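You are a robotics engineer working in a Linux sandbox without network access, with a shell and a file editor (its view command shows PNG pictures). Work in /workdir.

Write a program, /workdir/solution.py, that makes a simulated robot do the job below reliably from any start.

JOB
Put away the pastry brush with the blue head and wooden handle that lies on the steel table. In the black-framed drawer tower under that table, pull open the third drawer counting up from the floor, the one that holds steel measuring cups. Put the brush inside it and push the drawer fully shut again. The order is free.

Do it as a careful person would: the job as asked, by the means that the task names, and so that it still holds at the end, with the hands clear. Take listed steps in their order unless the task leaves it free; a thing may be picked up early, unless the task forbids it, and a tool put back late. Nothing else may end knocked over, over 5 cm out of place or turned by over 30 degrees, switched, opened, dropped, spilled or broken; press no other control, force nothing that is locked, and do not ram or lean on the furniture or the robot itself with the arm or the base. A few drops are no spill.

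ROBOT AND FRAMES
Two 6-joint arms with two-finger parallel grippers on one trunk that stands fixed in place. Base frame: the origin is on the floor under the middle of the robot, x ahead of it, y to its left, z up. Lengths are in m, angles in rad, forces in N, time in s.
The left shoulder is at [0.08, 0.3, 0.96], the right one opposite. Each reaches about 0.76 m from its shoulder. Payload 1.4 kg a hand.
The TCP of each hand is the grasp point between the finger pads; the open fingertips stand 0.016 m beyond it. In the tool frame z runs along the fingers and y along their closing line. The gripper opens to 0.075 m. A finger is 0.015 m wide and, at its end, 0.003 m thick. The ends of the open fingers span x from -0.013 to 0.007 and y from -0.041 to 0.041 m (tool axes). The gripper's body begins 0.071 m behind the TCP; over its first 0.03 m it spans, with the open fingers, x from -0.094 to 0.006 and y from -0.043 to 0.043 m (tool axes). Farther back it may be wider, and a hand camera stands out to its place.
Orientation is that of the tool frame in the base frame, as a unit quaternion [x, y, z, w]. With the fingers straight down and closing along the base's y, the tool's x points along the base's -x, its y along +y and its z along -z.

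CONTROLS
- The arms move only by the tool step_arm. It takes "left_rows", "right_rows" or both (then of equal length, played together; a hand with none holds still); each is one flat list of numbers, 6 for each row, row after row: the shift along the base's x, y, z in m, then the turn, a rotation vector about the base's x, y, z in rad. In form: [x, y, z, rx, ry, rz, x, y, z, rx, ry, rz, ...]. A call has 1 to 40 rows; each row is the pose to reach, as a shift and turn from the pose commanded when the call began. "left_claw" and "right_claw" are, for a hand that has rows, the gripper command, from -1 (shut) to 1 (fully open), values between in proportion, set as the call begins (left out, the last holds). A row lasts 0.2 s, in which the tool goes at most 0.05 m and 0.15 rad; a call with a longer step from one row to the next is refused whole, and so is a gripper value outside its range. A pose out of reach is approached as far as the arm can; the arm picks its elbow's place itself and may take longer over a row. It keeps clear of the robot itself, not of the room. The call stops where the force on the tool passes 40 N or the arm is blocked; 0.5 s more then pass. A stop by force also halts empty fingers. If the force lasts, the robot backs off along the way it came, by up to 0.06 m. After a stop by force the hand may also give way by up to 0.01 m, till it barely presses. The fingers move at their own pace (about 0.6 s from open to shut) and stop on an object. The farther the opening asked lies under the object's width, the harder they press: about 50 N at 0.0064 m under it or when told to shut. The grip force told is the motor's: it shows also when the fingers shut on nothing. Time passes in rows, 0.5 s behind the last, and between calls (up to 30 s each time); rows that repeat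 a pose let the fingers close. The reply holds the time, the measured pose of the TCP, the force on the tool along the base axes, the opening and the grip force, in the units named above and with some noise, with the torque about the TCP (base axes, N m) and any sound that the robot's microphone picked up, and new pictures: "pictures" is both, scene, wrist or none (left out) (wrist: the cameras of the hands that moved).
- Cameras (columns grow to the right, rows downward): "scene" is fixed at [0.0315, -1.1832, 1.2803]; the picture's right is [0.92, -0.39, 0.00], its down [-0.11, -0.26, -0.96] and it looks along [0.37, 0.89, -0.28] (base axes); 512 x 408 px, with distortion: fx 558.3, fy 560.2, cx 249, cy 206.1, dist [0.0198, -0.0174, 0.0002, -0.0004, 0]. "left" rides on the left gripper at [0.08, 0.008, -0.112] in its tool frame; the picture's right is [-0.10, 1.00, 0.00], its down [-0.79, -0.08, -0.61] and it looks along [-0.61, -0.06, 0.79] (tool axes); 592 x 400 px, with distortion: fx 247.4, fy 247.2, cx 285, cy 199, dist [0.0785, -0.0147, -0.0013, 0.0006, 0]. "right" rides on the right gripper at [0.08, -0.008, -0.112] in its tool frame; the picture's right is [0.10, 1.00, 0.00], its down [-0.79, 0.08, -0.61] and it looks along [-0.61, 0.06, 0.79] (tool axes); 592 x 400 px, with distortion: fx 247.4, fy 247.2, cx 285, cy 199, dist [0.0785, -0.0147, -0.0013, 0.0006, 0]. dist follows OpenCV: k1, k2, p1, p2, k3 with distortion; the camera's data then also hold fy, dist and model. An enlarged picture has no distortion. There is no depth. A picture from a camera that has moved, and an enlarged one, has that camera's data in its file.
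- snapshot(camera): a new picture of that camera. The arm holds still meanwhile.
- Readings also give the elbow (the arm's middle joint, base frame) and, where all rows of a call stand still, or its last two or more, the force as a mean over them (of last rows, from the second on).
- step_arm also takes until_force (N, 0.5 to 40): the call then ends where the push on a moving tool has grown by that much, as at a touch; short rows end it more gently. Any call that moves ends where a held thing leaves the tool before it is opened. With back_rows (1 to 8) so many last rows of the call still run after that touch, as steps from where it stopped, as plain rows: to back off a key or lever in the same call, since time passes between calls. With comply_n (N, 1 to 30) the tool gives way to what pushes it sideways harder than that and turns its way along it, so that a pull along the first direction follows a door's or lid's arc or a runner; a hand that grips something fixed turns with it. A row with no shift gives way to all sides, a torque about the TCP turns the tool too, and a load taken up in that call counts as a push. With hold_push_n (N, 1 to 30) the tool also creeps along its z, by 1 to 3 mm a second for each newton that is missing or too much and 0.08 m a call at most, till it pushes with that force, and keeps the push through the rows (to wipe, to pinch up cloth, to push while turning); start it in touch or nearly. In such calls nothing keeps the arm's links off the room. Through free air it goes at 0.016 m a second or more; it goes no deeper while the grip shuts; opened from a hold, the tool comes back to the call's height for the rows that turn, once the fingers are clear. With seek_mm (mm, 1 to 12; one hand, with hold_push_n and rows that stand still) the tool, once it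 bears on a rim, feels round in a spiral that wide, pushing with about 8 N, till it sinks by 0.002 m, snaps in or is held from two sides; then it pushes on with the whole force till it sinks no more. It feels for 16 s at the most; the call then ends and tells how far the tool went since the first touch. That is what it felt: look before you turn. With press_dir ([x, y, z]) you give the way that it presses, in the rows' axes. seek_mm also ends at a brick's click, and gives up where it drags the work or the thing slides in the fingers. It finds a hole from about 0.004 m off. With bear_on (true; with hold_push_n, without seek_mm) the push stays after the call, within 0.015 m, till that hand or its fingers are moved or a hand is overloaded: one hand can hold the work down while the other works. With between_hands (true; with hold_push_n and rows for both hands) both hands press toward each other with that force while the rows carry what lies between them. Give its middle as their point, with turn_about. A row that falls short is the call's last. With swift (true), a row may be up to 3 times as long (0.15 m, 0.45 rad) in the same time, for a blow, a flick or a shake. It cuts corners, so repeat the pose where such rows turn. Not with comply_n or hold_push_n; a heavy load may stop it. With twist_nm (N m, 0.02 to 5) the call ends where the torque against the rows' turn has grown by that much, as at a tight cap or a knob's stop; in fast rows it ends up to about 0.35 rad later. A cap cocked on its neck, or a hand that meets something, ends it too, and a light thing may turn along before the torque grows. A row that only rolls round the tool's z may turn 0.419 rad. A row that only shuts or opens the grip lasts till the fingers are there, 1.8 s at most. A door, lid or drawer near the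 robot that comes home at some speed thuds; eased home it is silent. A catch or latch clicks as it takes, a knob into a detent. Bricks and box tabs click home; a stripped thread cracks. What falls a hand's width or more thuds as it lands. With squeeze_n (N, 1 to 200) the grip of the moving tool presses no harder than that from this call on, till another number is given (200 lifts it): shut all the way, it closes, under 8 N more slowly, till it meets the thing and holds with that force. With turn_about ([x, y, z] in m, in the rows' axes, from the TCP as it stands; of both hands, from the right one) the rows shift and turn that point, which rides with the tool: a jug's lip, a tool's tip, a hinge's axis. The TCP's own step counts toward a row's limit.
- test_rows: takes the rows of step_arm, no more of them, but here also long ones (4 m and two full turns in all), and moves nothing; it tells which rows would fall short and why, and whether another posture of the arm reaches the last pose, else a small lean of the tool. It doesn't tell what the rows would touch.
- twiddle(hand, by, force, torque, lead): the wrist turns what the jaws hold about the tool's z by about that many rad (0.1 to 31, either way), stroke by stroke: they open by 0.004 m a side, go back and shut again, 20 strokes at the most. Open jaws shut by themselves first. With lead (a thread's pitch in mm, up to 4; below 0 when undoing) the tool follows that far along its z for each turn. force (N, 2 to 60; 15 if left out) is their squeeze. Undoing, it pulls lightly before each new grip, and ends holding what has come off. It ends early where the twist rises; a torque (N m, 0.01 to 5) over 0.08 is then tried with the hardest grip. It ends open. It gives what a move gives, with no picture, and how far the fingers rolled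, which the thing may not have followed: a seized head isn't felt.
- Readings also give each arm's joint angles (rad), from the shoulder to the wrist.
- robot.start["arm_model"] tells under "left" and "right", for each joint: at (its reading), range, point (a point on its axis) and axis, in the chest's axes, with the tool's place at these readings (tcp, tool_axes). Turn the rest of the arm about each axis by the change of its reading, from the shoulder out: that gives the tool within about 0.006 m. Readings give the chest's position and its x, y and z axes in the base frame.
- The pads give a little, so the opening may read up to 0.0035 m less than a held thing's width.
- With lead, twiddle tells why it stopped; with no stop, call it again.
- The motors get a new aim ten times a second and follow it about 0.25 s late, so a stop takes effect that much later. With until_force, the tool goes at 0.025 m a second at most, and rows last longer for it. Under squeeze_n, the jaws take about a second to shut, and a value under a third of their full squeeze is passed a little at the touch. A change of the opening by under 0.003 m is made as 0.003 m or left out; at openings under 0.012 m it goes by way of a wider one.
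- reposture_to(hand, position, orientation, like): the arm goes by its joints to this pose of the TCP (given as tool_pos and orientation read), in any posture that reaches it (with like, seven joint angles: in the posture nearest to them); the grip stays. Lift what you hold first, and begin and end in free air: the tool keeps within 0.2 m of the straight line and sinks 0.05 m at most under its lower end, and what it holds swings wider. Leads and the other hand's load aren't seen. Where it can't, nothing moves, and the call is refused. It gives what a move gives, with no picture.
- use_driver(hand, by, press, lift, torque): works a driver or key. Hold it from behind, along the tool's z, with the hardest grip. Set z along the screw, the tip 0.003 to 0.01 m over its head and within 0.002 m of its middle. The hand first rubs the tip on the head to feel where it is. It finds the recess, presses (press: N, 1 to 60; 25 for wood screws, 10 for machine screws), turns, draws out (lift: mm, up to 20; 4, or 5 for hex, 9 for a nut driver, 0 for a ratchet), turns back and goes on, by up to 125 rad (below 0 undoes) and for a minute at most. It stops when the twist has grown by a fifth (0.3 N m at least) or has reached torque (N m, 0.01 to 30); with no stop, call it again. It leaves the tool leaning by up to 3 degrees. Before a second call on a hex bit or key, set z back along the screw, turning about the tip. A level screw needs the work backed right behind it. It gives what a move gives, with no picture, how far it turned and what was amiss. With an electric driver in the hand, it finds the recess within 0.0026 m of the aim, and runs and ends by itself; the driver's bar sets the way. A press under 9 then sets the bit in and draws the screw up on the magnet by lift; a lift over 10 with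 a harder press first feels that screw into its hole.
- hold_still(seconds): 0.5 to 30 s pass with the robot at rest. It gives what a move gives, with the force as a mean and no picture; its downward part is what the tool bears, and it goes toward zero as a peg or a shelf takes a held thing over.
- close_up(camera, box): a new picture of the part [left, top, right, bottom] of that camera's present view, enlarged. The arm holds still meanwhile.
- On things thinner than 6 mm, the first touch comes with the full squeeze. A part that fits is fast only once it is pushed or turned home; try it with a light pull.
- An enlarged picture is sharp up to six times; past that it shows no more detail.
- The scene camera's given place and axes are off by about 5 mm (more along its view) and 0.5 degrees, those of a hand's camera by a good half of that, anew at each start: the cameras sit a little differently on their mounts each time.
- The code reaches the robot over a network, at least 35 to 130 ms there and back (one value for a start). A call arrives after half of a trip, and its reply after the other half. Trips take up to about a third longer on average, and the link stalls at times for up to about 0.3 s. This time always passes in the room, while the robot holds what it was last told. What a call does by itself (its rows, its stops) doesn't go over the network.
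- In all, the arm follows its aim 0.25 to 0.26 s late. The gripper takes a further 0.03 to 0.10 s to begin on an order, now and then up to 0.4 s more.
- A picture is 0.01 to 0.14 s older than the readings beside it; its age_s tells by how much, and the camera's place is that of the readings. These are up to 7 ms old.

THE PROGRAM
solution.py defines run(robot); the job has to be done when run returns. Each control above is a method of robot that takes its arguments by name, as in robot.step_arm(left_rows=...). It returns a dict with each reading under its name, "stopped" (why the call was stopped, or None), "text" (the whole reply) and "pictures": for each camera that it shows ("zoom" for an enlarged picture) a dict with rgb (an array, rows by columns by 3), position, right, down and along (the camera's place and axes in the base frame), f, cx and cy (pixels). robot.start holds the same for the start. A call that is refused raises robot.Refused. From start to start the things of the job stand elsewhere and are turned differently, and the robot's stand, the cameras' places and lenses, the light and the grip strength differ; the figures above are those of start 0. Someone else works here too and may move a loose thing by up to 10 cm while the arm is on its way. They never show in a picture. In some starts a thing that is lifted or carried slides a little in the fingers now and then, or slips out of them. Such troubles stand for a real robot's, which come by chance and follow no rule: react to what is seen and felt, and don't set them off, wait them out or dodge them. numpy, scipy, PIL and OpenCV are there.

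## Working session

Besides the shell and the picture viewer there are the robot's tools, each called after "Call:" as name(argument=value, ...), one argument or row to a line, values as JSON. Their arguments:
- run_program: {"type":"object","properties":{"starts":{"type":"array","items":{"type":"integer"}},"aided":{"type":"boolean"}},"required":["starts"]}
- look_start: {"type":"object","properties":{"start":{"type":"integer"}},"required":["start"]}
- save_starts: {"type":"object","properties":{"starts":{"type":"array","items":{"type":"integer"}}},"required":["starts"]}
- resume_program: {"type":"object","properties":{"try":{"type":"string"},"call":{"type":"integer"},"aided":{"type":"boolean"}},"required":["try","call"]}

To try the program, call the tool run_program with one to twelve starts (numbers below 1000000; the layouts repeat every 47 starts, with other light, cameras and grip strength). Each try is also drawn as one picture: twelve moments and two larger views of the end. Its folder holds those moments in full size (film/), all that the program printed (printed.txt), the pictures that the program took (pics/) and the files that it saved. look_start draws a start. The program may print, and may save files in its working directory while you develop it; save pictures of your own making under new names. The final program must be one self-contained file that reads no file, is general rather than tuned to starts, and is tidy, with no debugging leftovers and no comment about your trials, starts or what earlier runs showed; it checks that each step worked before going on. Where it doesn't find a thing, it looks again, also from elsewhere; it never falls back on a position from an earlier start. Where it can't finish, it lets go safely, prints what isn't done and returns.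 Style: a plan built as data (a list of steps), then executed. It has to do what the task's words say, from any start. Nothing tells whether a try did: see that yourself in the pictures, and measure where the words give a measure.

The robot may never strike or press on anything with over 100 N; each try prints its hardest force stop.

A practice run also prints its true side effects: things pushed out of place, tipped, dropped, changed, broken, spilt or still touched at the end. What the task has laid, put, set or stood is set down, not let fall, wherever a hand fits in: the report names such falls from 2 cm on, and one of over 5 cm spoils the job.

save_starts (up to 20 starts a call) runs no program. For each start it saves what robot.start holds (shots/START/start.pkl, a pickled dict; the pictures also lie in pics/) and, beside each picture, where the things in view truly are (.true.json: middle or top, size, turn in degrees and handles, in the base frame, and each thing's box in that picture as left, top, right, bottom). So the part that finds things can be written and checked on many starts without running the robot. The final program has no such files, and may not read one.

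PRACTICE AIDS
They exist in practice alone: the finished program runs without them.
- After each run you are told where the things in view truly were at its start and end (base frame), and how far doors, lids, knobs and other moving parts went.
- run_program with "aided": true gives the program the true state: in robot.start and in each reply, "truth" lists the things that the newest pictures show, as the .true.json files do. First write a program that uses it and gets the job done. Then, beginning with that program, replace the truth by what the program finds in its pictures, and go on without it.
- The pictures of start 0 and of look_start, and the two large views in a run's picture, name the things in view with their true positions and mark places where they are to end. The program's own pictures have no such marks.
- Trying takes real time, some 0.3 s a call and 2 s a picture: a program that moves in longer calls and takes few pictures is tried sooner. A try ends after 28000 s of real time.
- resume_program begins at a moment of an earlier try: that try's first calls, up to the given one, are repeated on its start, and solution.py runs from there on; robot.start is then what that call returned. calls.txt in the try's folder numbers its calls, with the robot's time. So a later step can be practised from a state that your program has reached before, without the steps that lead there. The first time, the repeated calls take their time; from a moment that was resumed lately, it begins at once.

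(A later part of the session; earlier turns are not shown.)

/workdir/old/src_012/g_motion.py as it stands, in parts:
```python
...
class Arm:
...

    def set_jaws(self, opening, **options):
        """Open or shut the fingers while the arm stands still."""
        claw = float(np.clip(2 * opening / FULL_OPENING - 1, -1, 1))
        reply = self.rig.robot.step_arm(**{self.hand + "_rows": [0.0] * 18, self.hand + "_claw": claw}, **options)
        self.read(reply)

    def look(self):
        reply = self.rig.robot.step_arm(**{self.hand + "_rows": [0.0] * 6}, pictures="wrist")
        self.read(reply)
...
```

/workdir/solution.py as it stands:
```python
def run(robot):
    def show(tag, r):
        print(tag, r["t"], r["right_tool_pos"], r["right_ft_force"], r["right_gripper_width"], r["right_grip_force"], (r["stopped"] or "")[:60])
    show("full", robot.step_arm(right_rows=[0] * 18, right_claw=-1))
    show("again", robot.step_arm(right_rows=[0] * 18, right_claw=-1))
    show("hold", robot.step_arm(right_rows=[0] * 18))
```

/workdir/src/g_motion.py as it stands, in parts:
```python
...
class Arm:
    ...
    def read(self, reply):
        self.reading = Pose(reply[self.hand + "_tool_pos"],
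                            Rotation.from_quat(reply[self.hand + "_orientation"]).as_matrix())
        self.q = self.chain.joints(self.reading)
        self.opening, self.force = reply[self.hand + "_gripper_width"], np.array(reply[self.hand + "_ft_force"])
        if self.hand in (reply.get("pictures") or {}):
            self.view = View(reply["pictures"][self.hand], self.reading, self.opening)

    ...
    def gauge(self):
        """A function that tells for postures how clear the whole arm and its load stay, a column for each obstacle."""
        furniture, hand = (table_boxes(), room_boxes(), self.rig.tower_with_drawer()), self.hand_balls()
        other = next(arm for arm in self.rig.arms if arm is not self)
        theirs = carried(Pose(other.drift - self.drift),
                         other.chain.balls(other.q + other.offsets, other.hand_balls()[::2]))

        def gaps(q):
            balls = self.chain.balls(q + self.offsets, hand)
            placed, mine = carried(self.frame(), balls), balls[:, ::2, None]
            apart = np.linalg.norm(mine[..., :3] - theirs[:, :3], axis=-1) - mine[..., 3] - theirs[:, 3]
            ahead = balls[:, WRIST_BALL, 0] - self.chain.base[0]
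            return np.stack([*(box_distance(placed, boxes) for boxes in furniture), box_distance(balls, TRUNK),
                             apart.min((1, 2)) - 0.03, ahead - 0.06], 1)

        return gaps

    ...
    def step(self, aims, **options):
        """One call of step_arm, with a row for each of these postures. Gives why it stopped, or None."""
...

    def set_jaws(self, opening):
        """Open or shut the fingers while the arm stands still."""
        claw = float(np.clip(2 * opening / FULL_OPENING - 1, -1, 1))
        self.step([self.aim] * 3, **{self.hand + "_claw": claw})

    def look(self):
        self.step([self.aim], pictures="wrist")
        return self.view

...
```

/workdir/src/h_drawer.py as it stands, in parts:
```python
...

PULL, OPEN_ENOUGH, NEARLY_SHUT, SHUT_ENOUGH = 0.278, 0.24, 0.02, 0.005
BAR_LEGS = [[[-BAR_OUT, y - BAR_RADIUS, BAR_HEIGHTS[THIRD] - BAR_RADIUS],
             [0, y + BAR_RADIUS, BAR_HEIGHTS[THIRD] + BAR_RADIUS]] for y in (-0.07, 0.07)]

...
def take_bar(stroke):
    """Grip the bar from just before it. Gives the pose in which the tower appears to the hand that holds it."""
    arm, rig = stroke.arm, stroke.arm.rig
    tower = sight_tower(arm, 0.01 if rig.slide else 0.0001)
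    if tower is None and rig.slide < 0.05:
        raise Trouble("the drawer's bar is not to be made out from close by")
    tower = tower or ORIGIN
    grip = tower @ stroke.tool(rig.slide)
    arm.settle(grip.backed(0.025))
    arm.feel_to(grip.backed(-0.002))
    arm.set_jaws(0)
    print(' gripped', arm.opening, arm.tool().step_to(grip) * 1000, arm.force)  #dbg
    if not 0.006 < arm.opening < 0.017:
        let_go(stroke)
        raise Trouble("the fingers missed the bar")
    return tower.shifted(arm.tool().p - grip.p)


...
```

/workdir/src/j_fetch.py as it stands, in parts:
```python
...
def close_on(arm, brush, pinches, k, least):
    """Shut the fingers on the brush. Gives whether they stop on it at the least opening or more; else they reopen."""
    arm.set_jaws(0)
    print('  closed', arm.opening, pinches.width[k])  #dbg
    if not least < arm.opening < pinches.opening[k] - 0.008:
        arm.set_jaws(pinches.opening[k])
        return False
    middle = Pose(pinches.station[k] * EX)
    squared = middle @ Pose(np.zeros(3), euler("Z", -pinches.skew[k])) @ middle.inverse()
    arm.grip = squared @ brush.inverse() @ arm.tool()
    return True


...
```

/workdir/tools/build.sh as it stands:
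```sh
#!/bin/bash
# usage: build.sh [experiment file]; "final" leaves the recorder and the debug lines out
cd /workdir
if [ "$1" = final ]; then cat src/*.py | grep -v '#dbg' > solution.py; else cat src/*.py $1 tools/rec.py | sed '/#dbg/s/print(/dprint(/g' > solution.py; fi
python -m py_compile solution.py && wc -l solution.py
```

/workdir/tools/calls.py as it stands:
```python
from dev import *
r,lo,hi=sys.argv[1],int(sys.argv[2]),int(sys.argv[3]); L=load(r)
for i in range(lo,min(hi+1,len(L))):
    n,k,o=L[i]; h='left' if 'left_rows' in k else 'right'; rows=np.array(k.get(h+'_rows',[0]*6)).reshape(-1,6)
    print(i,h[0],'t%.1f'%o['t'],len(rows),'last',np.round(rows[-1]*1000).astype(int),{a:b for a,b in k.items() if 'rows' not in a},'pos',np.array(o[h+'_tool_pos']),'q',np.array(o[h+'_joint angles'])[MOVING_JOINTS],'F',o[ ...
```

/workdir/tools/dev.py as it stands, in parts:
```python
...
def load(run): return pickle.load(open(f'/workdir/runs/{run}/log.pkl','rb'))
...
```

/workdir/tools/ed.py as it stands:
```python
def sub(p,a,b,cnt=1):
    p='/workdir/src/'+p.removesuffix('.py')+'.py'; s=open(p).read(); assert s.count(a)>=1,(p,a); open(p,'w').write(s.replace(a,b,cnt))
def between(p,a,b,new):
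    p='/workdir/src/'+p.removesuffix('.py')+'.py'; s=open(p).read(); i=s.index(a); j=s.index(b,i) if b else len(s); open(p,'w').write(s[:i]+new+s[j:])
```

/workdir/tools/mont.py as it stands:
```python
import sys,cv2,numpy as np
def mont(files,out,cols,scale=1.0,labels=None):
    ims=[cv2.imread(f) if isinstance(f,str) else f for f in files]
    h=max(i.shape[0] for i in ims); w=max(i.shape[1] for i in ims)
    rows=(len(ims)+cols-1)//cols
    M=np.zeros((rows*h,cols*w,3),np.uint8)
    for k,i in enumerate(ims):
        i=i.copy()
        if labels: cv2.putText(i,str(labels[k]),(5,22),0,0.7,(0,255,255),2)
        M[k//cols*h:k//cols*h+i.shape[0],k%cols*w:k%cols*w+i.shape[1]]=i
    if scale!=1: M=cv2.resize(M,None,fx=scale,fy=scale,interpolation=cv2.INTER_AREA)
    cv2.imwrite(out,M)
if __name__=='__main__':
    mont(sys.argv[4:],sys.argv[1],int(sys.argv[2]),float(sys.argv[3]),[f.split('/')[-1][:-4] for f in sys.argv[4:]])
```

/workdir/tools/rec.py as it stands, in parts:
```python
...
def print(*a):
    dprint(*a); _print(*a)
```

```bash
cd /workdir; cat > tools/e1.py <<'E'
from ed import *
between('g_motion','    def set_jaws(self, opening):','    def look(self):','''    def set_jaws(self, opening, **options):
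        """Open or shut the fingers while the arm stands still. A stop by force halts them; they are then told again."""
        claw = float(np.clip(2 * opening / FULL_OPENING - 1, -1, 1))
        for _ in range(3):
            if not self.step([self.aim] * 3, **{self.hand + "_claw": claw}, **options):
                return

''')
sub('h_drawer','''    arm.set_jaws(0)
    print(' gripped\'''','''    for squeeze in (SOFT_SQUEEZE, ANY_SQUEEZE):   # softly first, so that the bar centres the hand without a jolt
        arm.set_jaws(0, squeeze_n=squeeze)
    print(' gripped\'''')
sub('h_drawer','SHUT_ENOUGH = 0.278, 0.24, 0.02, 0.005\n','SHUT_ENOUGH = 0.278, 0.24, 0.02, 0.005\nSOFT_SQUEEZE, ANY_SQUEEZE = 15, 200   # N\n')
E
cd tools; python e1.py; cd ..; tools/build.sh final; python tools/lint.py; tools/build.sh; python - <<'E'
import glob,re
best={}
for f in sorted(glob.glob('runs/0[23]*/dbg.txt')):
    s=int(f.split('start')[1].split('/')[0])%47
    m=re.search(r'^stroke (\w+) .* (\S+)$',open(f).read(),re.M)
    if m: best[s]=(float(m[2]),m[1])
print(sorted((v,k) for k,v in best.items())[:16])
E
```

```text
1773 solution.py
unused def run
undefined set()
[]
1839 solution.py
[((0.007, 'right'), 25), ((0.017, 'left'), 35), ((0.023, 'left'), 20), ((0.027, 'left'), 12), ((0.029, 'left'), 28), ((0.03, 'left'), 42), ((0.031, 'left'), 4), ((0.031, 'left'), 14), ((0.031, 'left'), 23), ((0.031, 'left'), 29), ((0.031, 'right'), 6), ((0.031, 'right'), 34), ((0.032, 'left'), 33), ((0.033, 'left'), 0), ((0.033, 'left'), 1), ((0.033, 'left'), 9)]
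```

Call:
run_program(
  starts=[542,589,636,683,552,599,537,584,529,559],
  aided=true,
)

```text
start 542: the program ran to its end; ended at 402 s after 168 calls; force stops 0; side effects: none; picture: runs/045_start542/film.png
truly, at the start (base frame, m): third tower drawer middle [0.91, -0.364, 0.541], slid to 0.0 (shut 0.0, open 0.27); pastry brush middle [0.711, -0.511, 0.906], turned -79.0 degrees; inside of the third tower drawer top [0.912, -0.366, 0.518], turned -135.0 degrees; glass jar middle [0.474, -0.587, 0.58], turned -135.0 degrees
truly, at the end (base frame, m): third tower drawer middle [0.91, -0.364, 0.541], slid to -0.0 (shut 0.0, open 0.27)
truly, parts that move: third tower drawer slides from 0 (shut) to 270 (open) mm: 0 at the start, 0 to 266.9 on the way, -0 at the end; fourth tower drawer slides from 0 (shut) to 270 (open) mm: 0 at the start, 0 to 0 on the way, 0 at the end; top tower drawer slides from 0 (shut) to 270 (open) mm: 0 at the start, 0 to 0 on the way, 0 at the end; second tower drawer slides from 0 (shut) to 270 (open) mm: 0 at the start, 0 to 0 on the way, 0 at the end
The brush slipped out of the fingers; looking for it again.
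Could not lay the brush in the drawer: the brush slipped out of the fingers.
Could not confirm that the brush is laid in the drawer: it is not to be seen there.
The brush is in the third drawer, and the drawer is shut.

start 589: the program ran to its end; ended at 272 s after 115 calls; force stops 1, the hardest at 40 N; side effects: none; picture: runs/045_start589/film.png
truly, at the start (base frame, m): third tower drawer middle [0.91, -0.364, 0.541], slid to 0.0 (shut 0.0, open 0.27); pastry brush middle [0.711, -0.511, 0.906], turned -79.0 degrees; inside of the third tower drawer top [0.912, -0.366, 0.518], turned -135.0 degrees; glass jar middle [0.474, -0.587, 0.58], turned -135.0 degrees
truly, at the end (base frame, m): third tower drawer middle [0.909, -0.363, 0.541], slid to 0.0003 (shut 0.0, open 0.27)
truly, parts that move: third tower drawer slides from 0 (shut) to 270 (open) mm: 0 at the start, 0 to 266.4 on the way, 0.3 at the end; fourth tower drawer slides from 0 (shut) to 270 (open) mm: 0 at the start, 0 to 0 on the way, 0 at the end; top tower drawer slides from 0 (shut) to 270 (open) mm: 0 at the start, 0 to 0 on the way, 0 at the end; second tower drawer slides from 0 (shut) to 270 (open) mm: 0 at the start, 0 to 0 on the way, 0 at the end
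The brush is in the third drawer, and the drawer is shut.

start 636: the program ran to its end; ended at 297 s after 124 calls; force stops 0; side effects: none; picture: runs/045_start636/film.png
truly, at the start (base frame, m): third tower drawer middle [0.91, -0.364, 0.541], slid to 0.0 (shut 0.0, open 0.27); pastry brush middle [0.711, -0.511, 0.906], turned -79.0 degrees; inside of the third tower drawer top [0.912, -0.366, 0.518], turned -135.0 degrees; glass jar middle [0.474, -0.587, 0.58], turned -135.0 degrees
truly, at the end (base frame, m): third tower drawer middle [0.909, -0.364, 0.541], slid to 0.0001 (shut 0.0, open 0.27)
truly, parts that move: third tower drawer slides from 0 (shut) to 270 (open) mm: 0 at the start, 0 to 267.8 on the way, 0.1 at the end; fourth tower drawer slides from 0 (shut) to 270 (open) mm: 0 at the start, 0 to 0 on the way, 0 at the end; top tower drawer slides from 0 (shut) to 270 (open) mm: 0 at the start, 0 to 0 on the way, 0 at the end; second tower drawer slides from 0 (shut) to 270 (open) mm: 0 at the start, 0 to 0 on the way, 0 at the end
The brush is in the third drawer, and the drawer is shut.

start 683: the program ran to its end; ended at 276 s after 117 calls; force stops 0; side effects: none; picture: runs/045_start683/film.png
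truly, at the start (base frame, m): third tower drawer middle [0.91, -0.364, 0.541], slid to 0.0 (shut 0.0, open 0.27); pastry brush middle [0.711, -0.511, 0.906], turned -79.0 degrees; inside of the third tower drawer top [0.912, -0.366, 0.518], turned -135.0 degrees; glass jar middle [0.474, -0.587, 0.58], turned -135.0 degrees
truly, at the end (base frame, m): third tower drawer middle [0.909, -0.364, 0.541], slid to 0.0002 (shut 0.0, open 0.27)
truly, parts that move: third tower drawer slides from 0 (shut) to 270 (open) mm: 0 at the start, 0 to 267.6 on the way, 0.2 at the end; fourth tower drawer slides from 0 (shut) to 270 (open) mm: 0 at the start, 0 to 0 on the way, 0 at the end; top tower drawer slides from 0 (shut) to 270 (open) mm: 0 at the start, 0 to 0 on the way, 0 at the end; second tower drawer slides from 0 (shut) to 270 (open) mm: 0 at the start, 0 to 0 on the way, 0 at the end
The brush is in the third drawer, and the drawer is shut.

start 552: the program ran to its end; ended at 304 s after 120 calls; force stops 1, the hardest at 40 N; side effects: none; picture: runs/045_start552/film.png
truly, at the start (base frame, m): third tower drawer middle [0.9, 0.086, 0.541], slid to 0.0 (shut 0.0, open 0.27); pastry brush middle [0.8, -0.128, 0.906], turned -131.0 degrees
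truly, at the end (base frame, m): third tower drawer middle [0.9, 0.086, 0.541], slid to -0.0 (shut 0.0, open 0.27)
truly, parts that move: third tower drawer slides from 0 (shut) to 270 (open) mm: 0 at the start, 0 to 270 on the way, -0 at the end; top tower drawer slides from 0 (shut) to 270 (open) mm: 0 at the start, 0 to 0 on the way, 0 at the end; fourth tower drawer slides from 0 (shut) to 270 (open) mm: 0 at the start, 0 to 0 on the way, 0 at the end; second tower drawer slides from 0 (shut) to 270 (open) mm: 0 at the start, 0 to 0 on the way, 0 at the end
The brush is in the third drawer, and the drawer is shut.

start 599: the program ran to its end; ended at 302 s after 124 calls; force stops 0; side effects: none; picture: runs/045_start599/film.png
truly, at the start (base frame, m): third tower drawer middle [0.9, 0.086, 0.541], slid to 0.0 (shut 0.0, open 0.27); pastry brush middle [0.8, -0.128, 0.906], turned -131.0 degrees
truly, at the end (base frame, m): third tower drawer middle [0.9, 0.086, 0.541], slid to -0.0 (shut 0.0, open 0.27)
truly, parts that move: third tower drawer slides from 0 (shut) to 270 (open) mm: 0 at the start, 0 to 270 on the way, -0 at the end; top tower drawer slides from 0 (shut) to 270 (open) mm: 0 at the start, 0 to 0 on the way, 0 at the end; fourth tower drawer slides from 0 (shut) to 270 (open) mm: 0 at the start, 0 to 0 on the way, 0 at the end; second tower drawer slides from 0 (shut) to 270 (open) mm: 0 at the start, 0 to 0 on the way, 0 at the end
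The brush is in the third drawer, and the drawer is shut.

start 537: the program ran to its end; ended at 350 s after 146 calls; force stops 0; side effects: none; picture: runs/045_start537/film.png
truly, at the start (base frame, m): third tower drawer middle [0.9, 0.086, 0.541], slid to 0.0 (shut 0.0, open 0.27); pastry brush middle [0.659, -0.025, 0.906], turned 40.0 degrees; small tray middle [0.769, 0.435, 0.912], turned -93.0 degrees; mug middle [0.829, 0.376, 0.948], turned -90.0 degrees
truly, at the end (base frame, m): third tower drawer middle [0.9, 0.086, 0.541], slid to -0.0 (shut 0.0, open 0.27)
truly, parts that move: third tower drawer slides from 0 (shut) to 270 (open) mm: 0 at the start, 0 to 270 on the way, -0 at the end; top tower drawer slides from 0 (shut) to 270 (open) mm: 0 at the start, 0 to 0 on the way, 0 at the end; fourth tower drawer slides from 0 (shut) to 270 (open) mm: 0 at the start, 0 to 0 on the way, 0 at the end; second tower drawer slides from 0 (shut) to 270 (open) mm: 0 at the start, 0 to 0 on the way, 0 at the end
The brush is in the third drawer, and the drawer is shut.

start 584: the program ran to its end; ended at 260 s after 105 calls; force stops 0; side effects: none; picture: runs/045_start584/film.png
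truly, at the start (base frame, m): third tower drawer middle [0.9, 0.086, 0.541], slid to 0.0 (shut 0.0, open 0.27); pastry brush middle [0.659, -0.025, 0.906], turned 40.0 degrees; small tray middle [0.769, 0.435, 0.912], turned -93.0 degrees; mug middle [0.829, 0.376, 0.948], turned -90.0 degrees
truly, at the end (base frame, m): third tower drawer middle [0.9, 0.086, 0.541], slid to -0.0 (shut 0.0, open 0.27)
truly, parts that move: third tower drawer slides from 0 (shut) to 270 (open) mm: 0 at the start, 0 to 270 on the way, -0 at the end; fourth tower drawer slides from 0 (shut) to 270 (open) mm: 0 at the start, 0 to 0 on the way, 0 at the end; top tower drawer slides from 0 (shut) to 270 (open) mm: 0 at the start, 0 to 0 on the way, 0 at the end; second tower drawer slides from 0 (shut) to 270 (open) mm: 0 at the start, 0 to 0 on the way, 0 at the end
The brush is in the third drawer, and the drawer is shut.

start 529: the program ran to its end; ended at 421 s after 157 calls; force stops 0; side effects: none; picture: runs/045_start529/film.png
truly, at the start (base frame, m): third tower drawer middle [0.8, 0.136, 0.541], slid to 0.0 (shut 0.0, open 0.27); pastry brush middle [0.652, 0.09, 0.906], turned 180.0 degrees; small tray middle [0.684, 0.485, 0.912], turned -93.0 degrees; mug middle [0.744, 0.426, 0.948], turned -90.0 degrees; glass jar middle [0.65, -0.33, 0.58], turned -90.0 degrees
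truly, at the end (base frame, m): third tower drawer middle [0.8, 0.136, 0.541], slid to -0.0 (shut 0.0, open 0.27); small tray middle [0.684, 0.485, 0.912], turned -93.0 degrees; mug middle [0.744, 0.426, 0.948], turned -90.0 degrees
truly, parts that move: third tower drawer slides from 0 (shut) to 270 (open) mm: 0 at the start, 0 to 263.9 on the way, -0 at the end; fourth tower drawer slides from 0 (shut) to 270 (open) mm: 0 at the start, 0 to 0 on the way, 0 at the end; top tower drawer slides from 0 (shut) to 270 (open) mm: 0 at the start, 0 to 0 on the way, 0 at the end; second tower drawer slides from 0 (shut) to 270 (open) mm: 0 at the start, 0 to 0 on the way, 0 at the end
The brush slipped out of the fingers; looking for it again.
Could not lay the brush in the drawer: the brush slipped out of the fingers.
Could not confirm that the brush is laid in the drawer: it is not to be seen there.
The brush is in the third drawer, and the drawer is shut.

start 559: the program ran to its end; ended at 239 s after 94 calls; force stops 0; side effects: none; picture: runs/045_start559/film.png
truly, at the start (base frame, m): third tower drawer middle [0.9, 0.086, 0.541], slid to 0.0 (shut 0.0, open 0.27); pastry brush middle [0.726, -0.114, 0.906], turned 18.0 degrees
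truly, at the end (base frame, m): third tower drawer middle [0.9, 0.086, 0.541], slid to -0.0 (shut 0.0, open 0.27)
truly, parts that move: third tower drawer slides from 0 (shut) to 270 (open) mm: 0 at the start, 0 to 269.1 on the way, -0 at the end; top tower drawer slides from 0 (shut) to 270 (open) mm: 0 at the start, 0 to 0 on the way, 0 at the end; fourth tower drawer slides from 0 (shut) to 270 (open) mm: 0 at the start, 0 to 0 on the way, 0 at the end; second tower drawer slides from 0 (shut) to 270 (open) mm: 0 at the start, 0 to 0 on the way, 0 at the end
The brush is in the third drawer, and the drawer is shut.
```

```bash
cd /workdir/tools; python - <<'E'
from dev import *
for r in sorted(glob.glob('/workdir/runs/045_*'))+sorted(glob.glob('/workdir/runs/039_*'))+sorted(glob.glob('/workdir/runs/034_*'))[:5]:
    r=r.split('/')[-1]; L=load(r)
    marks=[(int(l.split()[-1]),' '.join(l.split()[1:-1])) for l in open(f'/workdir/runs/{r}/dbg.txt') if l.startswith('==')]
    G=[]
    for i,(nm,k,o) in enumerate(L):
        if not i: continue
        st=[m for j,m in marks if j<=i][-1]; h='left' if 'left_rows' in k else 'right'
        if k.get(h+'_claw')==-1: G.append((h[0],st.split()[0],k.get('squeeze_n',''),o[h+'_grip_force']))
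        if 'force on the tool' in (o.get('stopped') or ''):
            print('   STOP',r,i,st,{a:b for a,b in k.items() if 'rows' not in a},len(k[h+'_rows'])//6,'elbow',o[h+'_joint angles'][3])
    print(r,' '.join(f'{a}{b}{c}:{d}' for a,b,c,d in G))
E
```

```text
045_start529 lpull15:21.0 lpull200:49.5 lpick:50.1 lpick:49.5 lpick:50.4
045_start537 lpull15:22.4 lpull200:60.8 rpick:60.2 lpick:60.2
045_start542 rpull15:16.8 rpull200:48.5 rpick:49.9 rpick:49.5 rpick:50.4 rpush15:16.1 rpush200:49.4
   STOP 045_start552 115 push the drawer shut {} 9 elbow 0.824
045_start552 lpull15:21.9 lpull200:53.2 rpick:53.2 lpick:53.6
045_start559 lpull15:20.7 lpull200:54.7 rpick:55.1
045_start584 lpull15:24.0 lpull200:60.3 rpick:60.2 lpick:60.0
   STOP 045_start589 110 push the drawer shut {} 6 elbow 0.6
045_start589 rpull15:16.2 rpull200:50.6 rpick:49.8 rpush15:16.5 rpush200:49.3
045_start599 lpull15:21.2 lpull200:49.4 rpick:53.2 lpick:52.6
045_start636 rpull15:14.1 rpull200:42.7 rpick:50.7 rpush15:13.8 rpush200:50.6
045_start683 rpull15:15.1 rpull200:44.9 rpick:49.9 rpush15:22.3 rpush200:49.6
039_start42 lpull:55.4 rpick:55.4
039_start495 rpull:50.0 rpick:50.1 rpick:50.0 rpush:49.8
034_start156 lpull:52.5 rpick:52.1
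034_start160 lpull:60.3 lpick:59.5
034_start164 lpull:59.7 rpick:59.4
034_start165 lpull:57.0 rpick:57.2 rpick:57.1
034_start168 rpull:57.9 rpick:58.0
```

```bash
cd /workdir/tools; python calls.py 045_start552 106 117 | cut -c1-215; python calls.py 045_start589 101 112 | cut -c1-215; python calls.py 034_start173 94 103 | cut -c1-215; grep -h -A3 '^== push' ../runs/045_start5{52,89}/dbg.txt | cut -c1-200
```

```text
106 l t273.1 5 last [ 3  0  1 -9  1 -4] {} pos [0.695 0.206 0.589] q [ 0.126  1.73   1.005 -0.59   1.747  1.723] F [-5.7, -0.1, 3.9] w 0.0014 0.0  
107 l t274.9 6 last [ 2 -1  1  5 -3 -9] {} pos [0.698 0.206 0.589] q [ 0.124  1.738  0.986 -0.579  1.742  1.719] F [-4.3, 0.0, 3.1] w 0.0014 0.1  
108 l t276.6 5 last [ 2  0  1  1 -5  7] {} pos [0.698 0.206 0.589] q [ 0.124  1.74   0.979 -0.576  1.744  1.719] F [-5.9, 0.6, 5.3] w 0.0014 0.1  
109 l t278.9 8 last [ 4  2 -1  5  7  3] {} pos [0.703 0.206 0.589] q [ 0.124  1.754  0.935 -0.539  1.745  1.717] F [-6.7, -0.2, 5.9] w 0.0014 0.0  
110 l t280.9 7 last [  2  -1   1  -9 -10   4] {} pos [0.705 0.206 0.589] q [ 0.124  1.761  0.922 -0.539  1.744  1.717] F [-7.4, 0.4, 5.7] w 0.0014 0.0  
111 l t282.7 6 last [ 3  0  3 -2 -7  1] {} pos [0.705 0.206 0.589] q [ 0.124  1.765  0.916 -0.538  1.747  1.719] F [-5.2, 0.0, 3.0] w 0.0014 0.1  
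112 l t284.9 8 last [  2  -1  -3  -3  17 -12] {} pos [0.71  0.206 0.589] q [ 0.12   1.782  0.866 -0.503  1.738  1.719] F [-6.2, 0.8, 3.9] w 0.0014 0.0  
113 l t286.7 6 last [  3  -1   3   4 -12   6] {} pos [0.711 0.205 0.589] q [ 0.122  1.789  0.85  -0.492  1.74   1.719] F [-7.7, 0.5, 5.2] w 0.0014 0.1  
114 l t288.6 6 last [  4   2   4   3 -10   5] {} pos [0.711 0.206 0.589] q [ 0.12   1.789  0.848 -0.492  1.74   1.717] F [-7.2, 1.0, 4.3] w 0.0014 0.0  
115 l t290.9 9 last [ 1 -1 -6  1 20  1] {} pos [0.711 0.204 0.586] q [ 0.122  1.801  0.824 -0.463  1.735  1.719] F [1.6, -0.2, -2.1] w 0.0014 0.0 stopped in row 9 (left hand): the force on the tool passed i 
116 l t292.2 3 last [0 0 0 0 0 0] {'left_claw': -0.9466666666666667} pos [0.711 0.203 0.585] q [ 0.124  1.801  0.822 -0.463  1.735  1.719] F [-2.9, 0.5, 2.5] w 0.0014 0.1  
117 l t294.4 8 last [-27  -5  23  -2 -10   1] {} pos [0.678 0.2   0.596] q [ 0.14   1.642  1.166 -0.632  1.754  1.728] F [4.6, -0.6, -4.9] w 0.0014 0.1  
101 r t235.2 3 last [0 0 0 0 0 0] {'right_claw': -1.0, 'squeeze_n': 200} pos [ 0.544 -0.061  0.589] q [ 0.688  1.843  1.278 -1.173  2.608  1.951] F [1.9, 1.1, 1.2] w 0.0098 49.3  
102 r t240.8 25 last [ 173 -179    0  247  214   -9] {} pos [ 0.716 -0.236  0.592] q [ 0.147  1.859  0.806 -0.586  1.995  1.986] F [-7.8, 1.7, 5.4] w 0.0098 49.4  
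103 r t244.0 13 last [10  1 17 31 -1 -1] {} pos [ 0.719 -0.237  0.593] q [ 0.141  1.855  0.789 -0.545  1.988  2.004] F [-1.8, 2.0, -0.3] w 0.0098 48.8  
104 r t245.9 7 last [ 4 -2  4  2 -5 -1] {} pos [ 0.721 -0.239  0.593] q [ 0.134  1.855  0.778 -0.525  1.976  2.005] F [-3.9, 1.7, -0.8] w 0.0098 49.9  
105 r t248.7 11 last [ -6  -3 -13  -2  19   0] {} pos [ 0.724 -0.242  0.593] q [ 0.127  1.861  0.752 -0.494  1.967  2.011] F [-0.9, 1.4, 1.4] w 0.0098 49.3  
106 r t250.7 7 last [ -1  -3  -7 -13  10   6] {} pos [ 0.726 -0.245  0.592] q [ 0.122  1.874  0.724 -0.482  1.965  2.005] F [-7.2, 0.0, 7.0] w 0.0098 49.1  
107 r t252.4 6 last [ 2 -2 -1  0  1  2] {} pos [ 0.728 -0.248  0.592] q [ 0.117  1.89   0.688 -0.466  1.96   2.002] F [-7.6, 1.3, 6.9] w 0.0098 49.4  
108 r t254.2 6 last [ 3 -3  1  0 -1  0] {} pos [ 0.73  -0.25   0.592] q [ 0.113  1.901  0.665 -0.454  1.957  1.998] F [-7.0, 1.5, 6.2] w 0.0098 49.6  
109 r t256.0 6 last [ 1 -2 -1 -1  1  0] {} pos [ 0.733 -0.252  0.592] q [ 0.106  1.92   0.621 -0.431  1.953  1.995] F [-7.0, -0.5, 6.4] w 0.0098 49.5  
110 r t257.7 6 last [ 3 -3  1  1 -1  0] {} pos [ 0.734 -0.252  0.593] q [ 0.112  1.932  0.6   -0.431  1.97   1.991] F [-3.9, -0.5, 1.4] w 0.0098 49.0 stopped in row 6 (right hand): the force on the tool passed  
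111 r t259.9 3 last [0 0 0 0 0 0] {'right_claw': -0.1466666666666666} pos [ 0.734 -0.251  0.593] q [ 0.113  1.932  0.602 -0.433  1.974  1.99 ] F [0.6, 0.1, -0.5] w 0.0318 0.1  
112 r t262.1 8 last [-27  14  22   1 -12  -1] {} pos [ 0.701 -0.242  0.602] q [ 0.134  1.728  1.037 -0.644  1.972  2.004] F [7.0, 0.8, -7.6] w 0.0318 0.0  
94 l t235.4 7 last [  0  -3   3   7 -15  -6] {} pos [0.664 0.2   0.554] q [ 0.124  1.789  1.058 -0.695  1.686  1.634] F [-1.2, 0.8, -1.9] w 0.0017 0.1  
95 l t237.2 6 last [ 1  3 -5 -9 12  8] {} pos [0.666 0.202 0.554] q [ 0.122  1.792  1.042 -0.679  1.688  1.635] F [-4.2, 0.1, 2.3] w 0.0017 0.0  
96 l t239.6 9 last [  3  -2   7  -5 -19  -2] {} pos [0.667 0.202 0.555] q [ 0.12   1.792  1.042 -0.679  1.686  1.637] F [-0.9, -0.3, -1.9] w 0.0017 0.0  
97 l t241.6 7 last [ -3   1 -11   0  21  -1] {} pos [0.67  0.202 0.554] q [ 0.12   1.806  1.014 -0.67   1.684  1.637] F [-2.4, -0.3, 1.5] w 0.0017 0.1  
98 l t243.8 8 last [ 2 -4  7  2 -7 -3] {} pos [0.669 0.2   0.555] q [ 0.124  1.801  1.025 -0.682  1.688  1.637] F [2.8, 0.6, -4.2] w 0.0017 0.0  
99 l t245.7 6 last [ 4  2  0 -2  9 -7] {} pos [0.671 0.202 0.555] q [ 0.12   1.806  1.009 -0.67   1.686  1.635] F [-4.4, 0.9, 0.6] w 0.0017 0.1  
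100 l t247.7 7 last [  0  -1   4   0 -14  -2] {} pos [0.671 0.202 0.555] q [ 0.119  1.803  1.014 -0.672  1.681  1.637] F [2.0, 0.1, -5.9] w 0.0017 0.0  
101 l t249.3 5 last [ 3  0 -2  4 11 10] {} pos [0.671 0.201 0.555] q [ 0.12   1.81   1.002 -0.663  1.682  1.637] F [-7.4, 1.8, 2.8] w 0.0019 0.1  
102 l t252.0 10 last [ -4   3 -13   8  24  -3] {} pos [0.671 0.201 0.555] q [ 0.115  1.817  1.    -0.677  1.667  1.637] F [-9.2, 1.4, 6.8] w 0.0019 0.2 stopped in row 10 (left hand): the force on the tool passed  
103 l t253.2 3 last [0 0 0 0 0 0] {'left_claw': -0.9466666666666667} pos [0.671 0.201 0.554] q [ 0.115  1.817  0.998 -0.677  1.669  1.637] F [-11.5, 1.9, 9.0] w 0.0019 0.0  
== push the drawer shut 100
stroke left [0.    0.115 0.59 ] 1 4.5 [30. 40.] 0.024
  feel 12 2 [37.0173  1.8654 10.5229  0.0706 -1.5968  0.3823] [ 1.6 -0.2 -2.1] stopped in row 9 (left hand): the force on the tool passed its limit a [-0.0]
  sight left 1 84 0.92 0.0015 [-3.0052 -4.182  -0.166   0.2482 -0.5109  1.3517]
--
== push the drawer shut 90
stroke right [-0.024 -0.05   0.59 ] 0 22.5 [30. 10.] 0.006
  sight right 1 165 0.87 0.273 [ 0.4271 -0.962  -4.6465  0.1466 -0.4193  0.2739]
  feel 5 0 [-0.5783  0.0791  0.6829  0.2598  0.142   0.0535] [-2.4 -1.   4.5]  [0.2663]
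```

```bash
cd /workdir; cp -r src old/src_045; tools/build.sh final; python tools/lint.py; diff old/solution_final_036.py solution.py; md5sum solution.py; tail -62 solution.py
```

```text
1773 solution.py
unused def run
undefined set()
[]
952,953c952,953
<     def set_jaws(self, opening):
<         """Open or shut the fingers while the arm stands still."""
---
>     def set_jaws(self, opening, **options):
>         """Open or shut the fingers while the arm stands still. A stop by force halts them; they are then told again."""
955c955,957
<         self.step([self.aim] * 3, **{self.hand + "_claw": claw})
---
>         for _ in range(3):
>             if not self.step([self.aim] * 3, **{self.hand + "_claw": claw}, **options):
>                 return
1045a1048
> SOFT_SQUEEZE, ANY_SQUEEZE = 15, 200   # N
1200c1203,1204
<     arm.set_jaws(0)
---
>     for squeeze in (SOFT_SQUEEZE, ANY_SQUEEZE):   # softly first, so that the bar centres the hand without a jolt
>         arm.set_jaws(0, squeeze_n=squeeze)
7b69131fca6f056285c22681e54baf0a  solution.py

# ---------------------------------------------------------------- the job

def clear_hands(rig):
    rig.call_on(None)


# A step that fails leads on to its after_trouble, till it has had its tries.
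# The steps with_brush are passed over once the brush is set down in the drawer.
Step = namedtuple("Step", "name action tries after_trouble with_brush", defaults=[False])

PLAN = [
    Step("find the drawer tower", find_tower, 3, find_tower),
    Step("pull the third drawer open", open_drawer, 4, find_tower),
    Step("find room beside the measuring cups", inspect_drawer, 3, open_drawer),
    Step("pick up the brush", pick_up_brush, 4, check_brush, with_brush=True),
    Step("lay the brush in the drawer", lay_brush, 6, check_brush, with_brush=True),
    Step("confirm that the brush is laid in the drawer", check_brush, 8, inspect_drawer),
    Step("push the drawer shut", shut_drawer, 3, open_drawer),
    Step("take the hands away", clear_hands, 3, clear_hands),
]


def attempt(rig, name, action):
    """Carry out one step. Gives whether it worked."""
    try:
        action(rig)
    except (Trouble, rig.robot.Refused) as trouble:
        print(f"Could not {name}: {trouble}.")
        return False
    return True


def give_up(rig):
    """Leave things safe, and tell what is not done."""
    attempt(rig, "put the brush back", put_back)
    if rig.slide > SHUT_ENOUGH and not rig.blocked:
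        attempt(rig, "push the drawer shut", shut_drawer)
    hands_clear = attempt(rig, "take the hands away", clear_hands)
    if not rig.set_down:
        state = "is not in the drawer" if rig.inside is None else "lies in the drawer as it fell"
        print(f"Not done: the brush {state}.")
    if rig.slide > SHUT_ENOUGH:
        print("Not done: the drawer is not shut.")
    if not hands_clear:
        print("Not done: the hands are not clear.")


def run(robot):
    rig, troubles = Rig(robot), Counter()
    actions = [step.action for step in PLAN]
    at = 0
    while at < len(PLAN):
        step = PLAN[at]
        if (step.with_brush and rig.set_down) or attempt(rig, step.name, step.action):
            at += 1
            continue
        troubles[step] += 1
        if troubles[step] == step.tries:
            return give_up(rig)
        at = actions.index(step.after_trouble)
    print("The brush is in the third drawer, and the drawer is shut.")
```

Call:
run_program(
  starts=[730,740,742,743,744,745,746,747,748,749,750,751],
)

```text
start 730: the program ran to its end; ended at 358 s after 145 calls; force stops 0; side effects: none; picture: runs/046_start730/film.png
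truly, at the start (base frame, m): third tower drawer middle [0.91, -0.364, 0.541], slid to 0.0 (shut 0.0, open 0.27); pastry brush middle [0.711, -0.511, 0.906], turned -79.0 degrees; inside of the third tower drawer top [0.912, -0.366, 0.518], turned -135.0 degrees; glass jar middle [0.474, -0.587, 0.58], turned -135.0 degrees
truly, at the end (base frame, m): third tower drawer middle [0.91, -0.364, 0.541], slid to 0.0001 (shut 0.0, open 0.27)
truly, parts that move: third tower drawer slides from 0 (shut) to 270 (open) mm: 0 at the start, 0 to 264.2 on the way, 0.1 at the end; fourth tower drawer slides from 0 (shut) to 270 (open) mm: 0 at the start, 0 to 0 on the way, 0 at the end; top tower drawer slides from 0 (shut) to 270 (open) mm: 0 at the start, 0 to 0 on the way, 0 at the end; second tower drawer slides from 0 (shut) to 270 (open) mm: 0 at the start, 0 to 0 on the way, 0 at the end
Could not find room beside the measuring cups: no measuring cups with room beside them are to be seen.
The brush is in the third drawer, and the drawer is shut.

start 740: the program ran to its end; ended at 317 s after 129 calls; force stops 2, the hardest at 40 N; side effects: none; picture: runs/046_start740/film.png
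truly, at the start (base frame, m): third tower drawer middle [0.9, 0.086, 0.541], slid to 0.0 (shut 0.0, open 0.27); pastry brush middle [0.8, -0.128, 0.906], turned -131.0 degrees
truly, at the end (base frame, m): third tower drawer middle [0.9, 0.086, 0.541], slid to -0.0 (shut 0.0, open 0.27)
truly, parts that move: third tower drawer slides from 0 (shut) to 270 (open) mm: 0 at the start, 0 to 270 on the way, -0 at the end; top tower drawer slides from 0 (shut) to 270 (open) mm: 0 at the start, 0 to 0 on the way, 0 at the end; fourth tower drawer slides from 0 (shut) to 270 (open) mm: 0 at the start, 0 to 0 on the way, 0 at the end; second tower drawer slides from 0 (shut) to 270 (open) mm: 0 at the start, 0 to 0 on the way, 0 at the end
The brush is in the third drawer, and the drawer is shut.

start 742: the program ran to its end; ended at 282 s after 106 calls; force stops 0; side effects: none; picture: runs/046_start742/film.png
truly, at the start (base frame, m): third tower drawer middle [0.8, 0.086, 0.541], slid to 0.0 (shut 0.0, open 0.27); pastry brush middle [0.644, -0.084, 0.906], turned 148.0 degrees; small tray middle [0.732, 0.435, 0.912], turned -93.0 degrees; mug middle [0.792, 0.376, 0.948], turned -90.0 degrees; glass jar middle [0.65, -0.38, 0.58], turned -90.0 degrees
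truly, at the end (base frame, m): third tower drawer middle [0.8, 0.086, 0.541], slid to -0.0 (shut 0.0, open 0.27); pastry brush middle [0.761, 0.07, 0.524], turned -177.0 degrees; small tray middle [0.732, 0.435, 0.912], turned -93.0 degrees
truly, parts that move: third tower drawer slides from 0 (shut) to 270 (open) mm: 0 at the start, 0 to 265.1 on the way, -0 at the end; fourth tower drawer slides from 0 (shut) to 270 (open) mm: 0 at the start, 0 to 0 on the way, 0 at the end; top tower drawer slides from 0 (shut) to 270 (open) mm: 0 at the start, 0 to 0 on the way, 0 at the end; second tower drawer slides from 0 (shut) to 270 (open) mm: 0 at the start, 0 to 0 on the way, 0 at the end
The brush is in the third drawer, and the drawer is shut.

start 743: the program ran to its end; ended at 259 s after 89 calls; force stops 0; side effects: none; picture: runs/046_start743/film.png
truly, at the start (base frame, m): third tower drawer middle [0.8, 0.086, 0.541], slid to 0.0 (shut 0.0, open 0.27); pastry brush middle [0.633, -0.144, 0.906], turned -2.0 degrees; small tray middle [0.766, 0.435, 0.912], turned -93.0 degrees; glass jar middle [0.65, -0.38, 0.58], turned -90.0 degrees; mug middle [0.826, 0.376, 0.948], turned -90.0 degrees
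truly, at the end (base frame, m): third tower drawer middle [0.8, 0.086, 0.541], slid to -0.0 (shut 0.0, open 0.27)
truly, parts that move: third tower drawer slides from 0 (shut) to 270 (open) mm: 0 at the start, 0 to 270 on the way, -0 at the end; top tower drawer slides from 0 (shut) to 270 (open) mm: 0 at the start, 0 to 0 on the way, 0 at the end; fourth tower drawer slides from 0 (shut) to 270 (open) mm: 0 at the start, 0 to 0 on the way, 0 at the end; second tower drawer slides from 0 (shut) to 270 (open) mm: 0 at the start, 0 to 0 on the way, 0 at the end
The brush is in the third drawer, and the drawer is shut.

start 744: the program ran to its end; ended at 308 s after 120 calls; force stops 0; side effects: none; picture: runs/046_start744/film.png
truly, at the start (base frame, m): third tower drawer middle [0.85, 0.036, 0.541], slid to 0.0 (shut 0.0, open 0.27); pastry brush middle [0.693, -0.02, 0.906], turned -103.0 degrees; small tray middle [0.723, 0.385, 0.912], turned -93.0 degrees; mug middle [0.783, 0.326, 0.948], turned -90.0 degrees
truly, at the end (base frame, m): third tower drawer middle [0.85, 0.036, 0.541], slid to -0.0 (shut 0.0, open 0.27); small tray middle [0.723, 0.385, 0.912], turned -93.0 degrees
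truly, parts that move: third tower drawer slides from 0 (shut) to 270 (open) mm: 0 at the start, 0 to 267.4 on the way, -0 at the end; top tower drawer slides from 0 (shut) to 270 (open) mm: 0 at the start, 0 to 0 on the way, 0 at the end; fourth tower drawer slides from 0 (shut) to 270 (open) mm: 0 at the start, 0 to 0 on the way, 0 at the end; second tower drawer slides from 0 (shut) to 270 (open) mm: 0 at the start, 0 to 0 on the way, 0 at the end
The brush is in the third drawer, and the drawer is shut.

start 745: the program ran to its end; ended at 266 s after 105 calls; force stops 0; side effects: none; picture: runs/046_start745/film.png
truly, at the start (base frame, m): third tower drawer middle [0.85, 0.036, 0.541], slid to 0.0 (shut 0.0, open 0.27); pastry brush middle [0.608, -0.114, 0.906], turned -121.0 degrees; small tray middle [0.746, 0.385, 0.912], turned -93.0 degrees; mug middle [0.806, 0.326, 0.948], turned -90.0 degrees
truly, at the end (base frame, m): third tower drawer middle [0.85, 0.036, 0.541], slid to -0.0 (shut 0.0, open 0.27); small tray middle [0.746, 0.385, 0.912], turned -93.0 degrees
truly, parts that move: third tower drawer slides from 0 (shut) to 270 (open) mm: 0 at the start, 0 to 270 on the way, -0 at the end; top tower drawer slides from 0 (shut) to 270 (open) mm: 0 at the start, 0 to 0 on the way, 0 at the end; fourth tower drawer slides from 0 (shut) to 270 (open) mm: 0 at the start, 0 to 0 on the way, 0 at the end; second tower drawer slides from 0 (shut) to 270 (open) mm: 0 at the start, 0 to 0 on the way, 0 at the end
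The brush slipped out of the fingers; looking for it again.
The brush is in the third drawer, and the drawer is shut.

start 746: the program ran to its end; ended at 273 s after 102 calls; force stops 0; side effects: none; picture: runs/046_start746/film.png
truly, at the start (base frame, m): third tower drawer middle [0.8, -0.014, 0.541], slid to 0.0 (shut 0.0, open 0.27); pastry brush middle [0.682, -0.264, 0.906], turned 55.0 degrees; small tray middle [0.823, 0.335, 0.912], turned -93.0 degrees; glass jar middle [0.65, -0.48, 0.58], turned -90.0 degrees
truly, at the end (base frame, m): third tower drawer middle [0.8, -0.014, 0.541], slid to -0.0 (shut 0.0, open 0.27)
truly, parts that move: third tower drawer slides from 0 (shut) to 270 (open) mm: 0 at the start, 0 to 270 on the way, -0 at the end; fourth tower drawer slides from 0 (shut) to 270 (open) mm: 0 at the start, 0 to 0 on the way, 0 at the end; top tower drawer slides from 0 (shut) to 270 (open) mm: 0 at the start, 0 to 0 on the way, 0 at the end; second tower drawer slides from 0 (shut) to 270 (open) mm: 0 at the start, 0 to 0 on the way, 0 at the end
The brush is in the third drawer, and the drawer is shut.

start 747: the program ran to its end; ended at 256 s after 99 calls; force stops 1, the hardest at 40 N; side effects: none; picture: runs/046_start747/film.png
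truly, at the start (base frame, m): third tower drawer middle [0.9, 0.086, 0.541], slid to 0.0 (shut 0.0, open 0.27); pastry brush middle [0.726, -0.114, 0.906], turned 18.0 degrees
truly, at the end (base frame, m): third tower drawer middle [0.9, 0.086, 0.541], slid to -0.0 (shut 0.0, open 0.27)
truly, parts that move: third tower drawer slides from 0 (shut) to 270 (open) mm: 0 at the start, 0 to 270 on the way, -0 at the end; top tower drawer slides from 0 (shut) to 270 (open) mm: 0 at the start, 0 to 0 on the way, 0 at the end; fourth tower drawer slides from 0 (shut) to 270 (open) mm: 0 at the start, 0 to 0 on the way, 0 at the end; second tower drawer slides from 0 (shut) to 270 (open) mm: 0 at the start, 0 to 0 on the way, 0 at the end
The brush is in the third drawer, and the drawer is shut.

start 748: the program ran to its end; ended at 286 s after 103 calls; force stops 0; side effects: none; picture: runs/046_start748/film.png
truly, at the start (base frame, m): third tower drawer middle [0.8, 0.036, 0.541], slid to 0.0 (shut 0.0, open 0.27); pastry brush middle [0.718, -0.134, 0.906], turned -126.0 degrees; small tray middle [0.707, 0.385, 0.912], turned -93.0 degrees; mug middle [0.767, 0.326, 0.948], turned -90.0 degrees; glass jar middle [0.65, -0.43, 0.58], turned -90.0 degrees
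truly, at the end (base frame, m): third tower drawer middle [0.8, 0.036, 0.541], slid to -0.0 (shut 0.0, open 0.27); pastry brush middle [0.774, 0.022, 0.524], turned -178.0 degrees; small tray middle [0.707, 0.385, 0.912], turned -93.0 degrees; mug middle [0.767, 0.326, 0.948], turned -90.0 degrees
truly, parts that move: third tower drawer slides from 0 (shut) to 270 (open) mm: 0 at the start, 0 to 270 on the way, -0 at the end; fourth tower drawer slides from 0 (shut) to 270 (open) mm: 0 at the start, 0 to 0 on the way, 0 at the end; top tower drawer slides from 0 (shut) to 270 (open) mm: 0 at the start, 0 to 0 on the way, 0 at the end; second tower drawer slides from 0 (shut) to 270 (open) mm: 0 at the start, 0 to 0 on the way, 0 at the end
The brush is in the third drawer, and the drawer is shut.

start 749: the program ran to its end; ended at 249 s after 91 calls; force stops 0; side effects: none; picture: runs/046_start749/film.png
truly, at the start (base frame, m): third tower drawer middle [0.85, 0.036, 0.541], slid to 0.0 (shut 0.0, open 0.27); pastry brush middle [0.702, -0.171, 0.906], turned -17.0 degrees; small tray middle [0.68, 0.334, 0.912], turned -93.0 degrees
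truly, at the end (base frame, m): third tower drawer middle [0.85, 0.036, 0.541], slid to -0.0 (shut 0.0, open 0.27); small tray middle [0.68, 0.334, 0.912], turned -93.0 degrees; mug middle [0.74, 0.275, 0.948], turned -90.0 degrees
truly, parts that move: third tower drawer slides from 0 (shut) to 270 (open) mm: 0 at the start, 0 to 270 on the way, -0 at the end; top tower drawer slides from 0 (shut) to 270 (open) mm: 0 at the start, 0 to 0 on the way, 0 at the end; fourth tower drawer slides from 0 (shut) to 270 (open) mm: 0 at the start, 0 to 0 on the way, 0 at the end; second tower drawer slides from 0 (shut) to 270 (open) mm: 0 at the start, 0 to 0 on the way, 0 at the end
The brush is in the third drawer, and the drawer is shut.

start 750: the program ran to its end; ended at 242 s after 86 calls; force stops 0; side effects: none; picture: runs/046_start750/film.png
truly, at the start (base frame, m): third tower drawer middle [0.8, 0.136, 0.541], slid to 0.0 (shut 0.0, open 0.27); pastry brush middle [0.609, -0.019, 0.906], turned -145.0 degrees; small tray middle [0.63, 0.447, 0.912], turned -93.0 degrees; mug middle [0.69, 0.388, 0.948], turned -90.0 degrees; glass jar middle [0.65, -0.33, 0.58], turned -90.0 degrees
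truly, at the end (base frame, m): third tower drawer middle [0.8, 0.136, 0.541], slid to -0.0 (shut 0.0, open 0.27); pastry brush middle [0.785, 0.129, 0.524], turned -176.0 degrees; small tray middle [0.63, 0.447, 0.912], turned -93.0 degrees; mug middle [0.69, 0.388, 0.948], turned -90.0 degrees
truly, parts that move: third tower drawer slides from 0 (shut) to 270 (open) mm: 0 at the start, 0 to 270 on the way, -0 at the end; fourth tower drawer slides from 0 (shut) to 270 (open) mm: 0 at the start, 0 to 0 on the way, 0 at the end; top tower drawer slides from 0 (shut) to 270 (open) mm: 0 at the start, 0 to 0 on the way, 0 at the end; second tower drawer slides from 0 (shut) to 270 (open) mm: 0 at the start, 0 to 0 on the way, 0 at the end
The brush is in the third drawer, and the drawer is shut.

start 751: the program ran to its end; ended at 257 s after 93 calls; force stops 0; side effects: none; picture: runs/046_start751/film.png
truly, at the start (base frame, m): third tower drawer middle [0.8, 0.086, 0.541], slid to 0.0 (shut 0.0, open 0.27); pastry brush middle [0.57, 0.022, 0.906], turned -54.0 degrees; small tray middle [0.755, 0.435, 0.912], turned -93.0 degrees; glass jar middle [0.65, -0.38, 0.58], turned -90.0 degrees; mug middle [0.815, 0.376, 0.948], turned -90.0 degrees
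truly, at the end (base frame, m): third tower drawer middle [0.8, 0.086, 0.541], slid to -0.0 (shut 0.0, open 0.27); small tray middle [0.755, 0.435, 0.912], turned -93.0 degrees
truly, parts that move: third tower drawer slides from 0 (shut) to 270 (open) mm: 0 at the start, 0 to 270 on the way, -0 at the end; top tower drawer slides from 0 (shut) to 270 (open) mm: 0 at the start, 0 to 0 on the way, 0 at the end; fourth tower drawer slides from 0 (shut) to 270 (open) mm: 0 at the start, 0 to 0 on the way, 0 at the end; second tower drawer slides from 0 (shut) to 270 (open) mm: 0 at the start, 0 to 0 on the way, 0 at the end
The brush is in the third drawer, and the drawer is shut.
```

```bash
cd /workdir; ls runs/046_start730/pics | grep png | tr '\n' ' '; python - <<'E'
import glob,cv2,numpy as np
ims=[]
for r in sorted(glob.glob('runs/046_*')):
    p=sorted(glob.glob(f'{r}/pics/*.png'))[-3 if r.endswith('730') else -2]
    im=cv2.resize(cv2.imread(p)[:250,126:466],(266,196))
    cv2.putText(im,r.split('start')[1],(5,20),0,0.6,(0,0,255),2); ims.append(im)
top=np.vstack([np.hstack(ims[k:k+6]) for k in range(0,12,6)])
ims=[]
for p in sorted(glob.glob('runs/046_start730/pics/*.png'))[9:17]:
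    im=cv2.resize(cv2.imread(p),(399,270)); cv2.putText(im,'730 '+p.split('/')[-1][:-4],(5,20),0,0.6,(0,0,255),2); ims.append(im)
cv2.imwrite('view/final_inside4.png',np.vstack([top,np.hstack(ims[:4]),np.hstack(ims[4:])]))
E
```

```text
000_left.png 000_right.png 000_scene.png 001_left.png 003_right.png 009_left.png 012_left.png 018_right.png 021_right.png 025_right.png 048_right.png 051_right.png 057_left.png 059_left.png 063_left.png 087_right.png 091_right.png 095_right.png 100_right.png 108_right.png 111_right.png 115_right.png 119_right.png 128_right.png 142_right.png 145_right.png 179_right.png 
```

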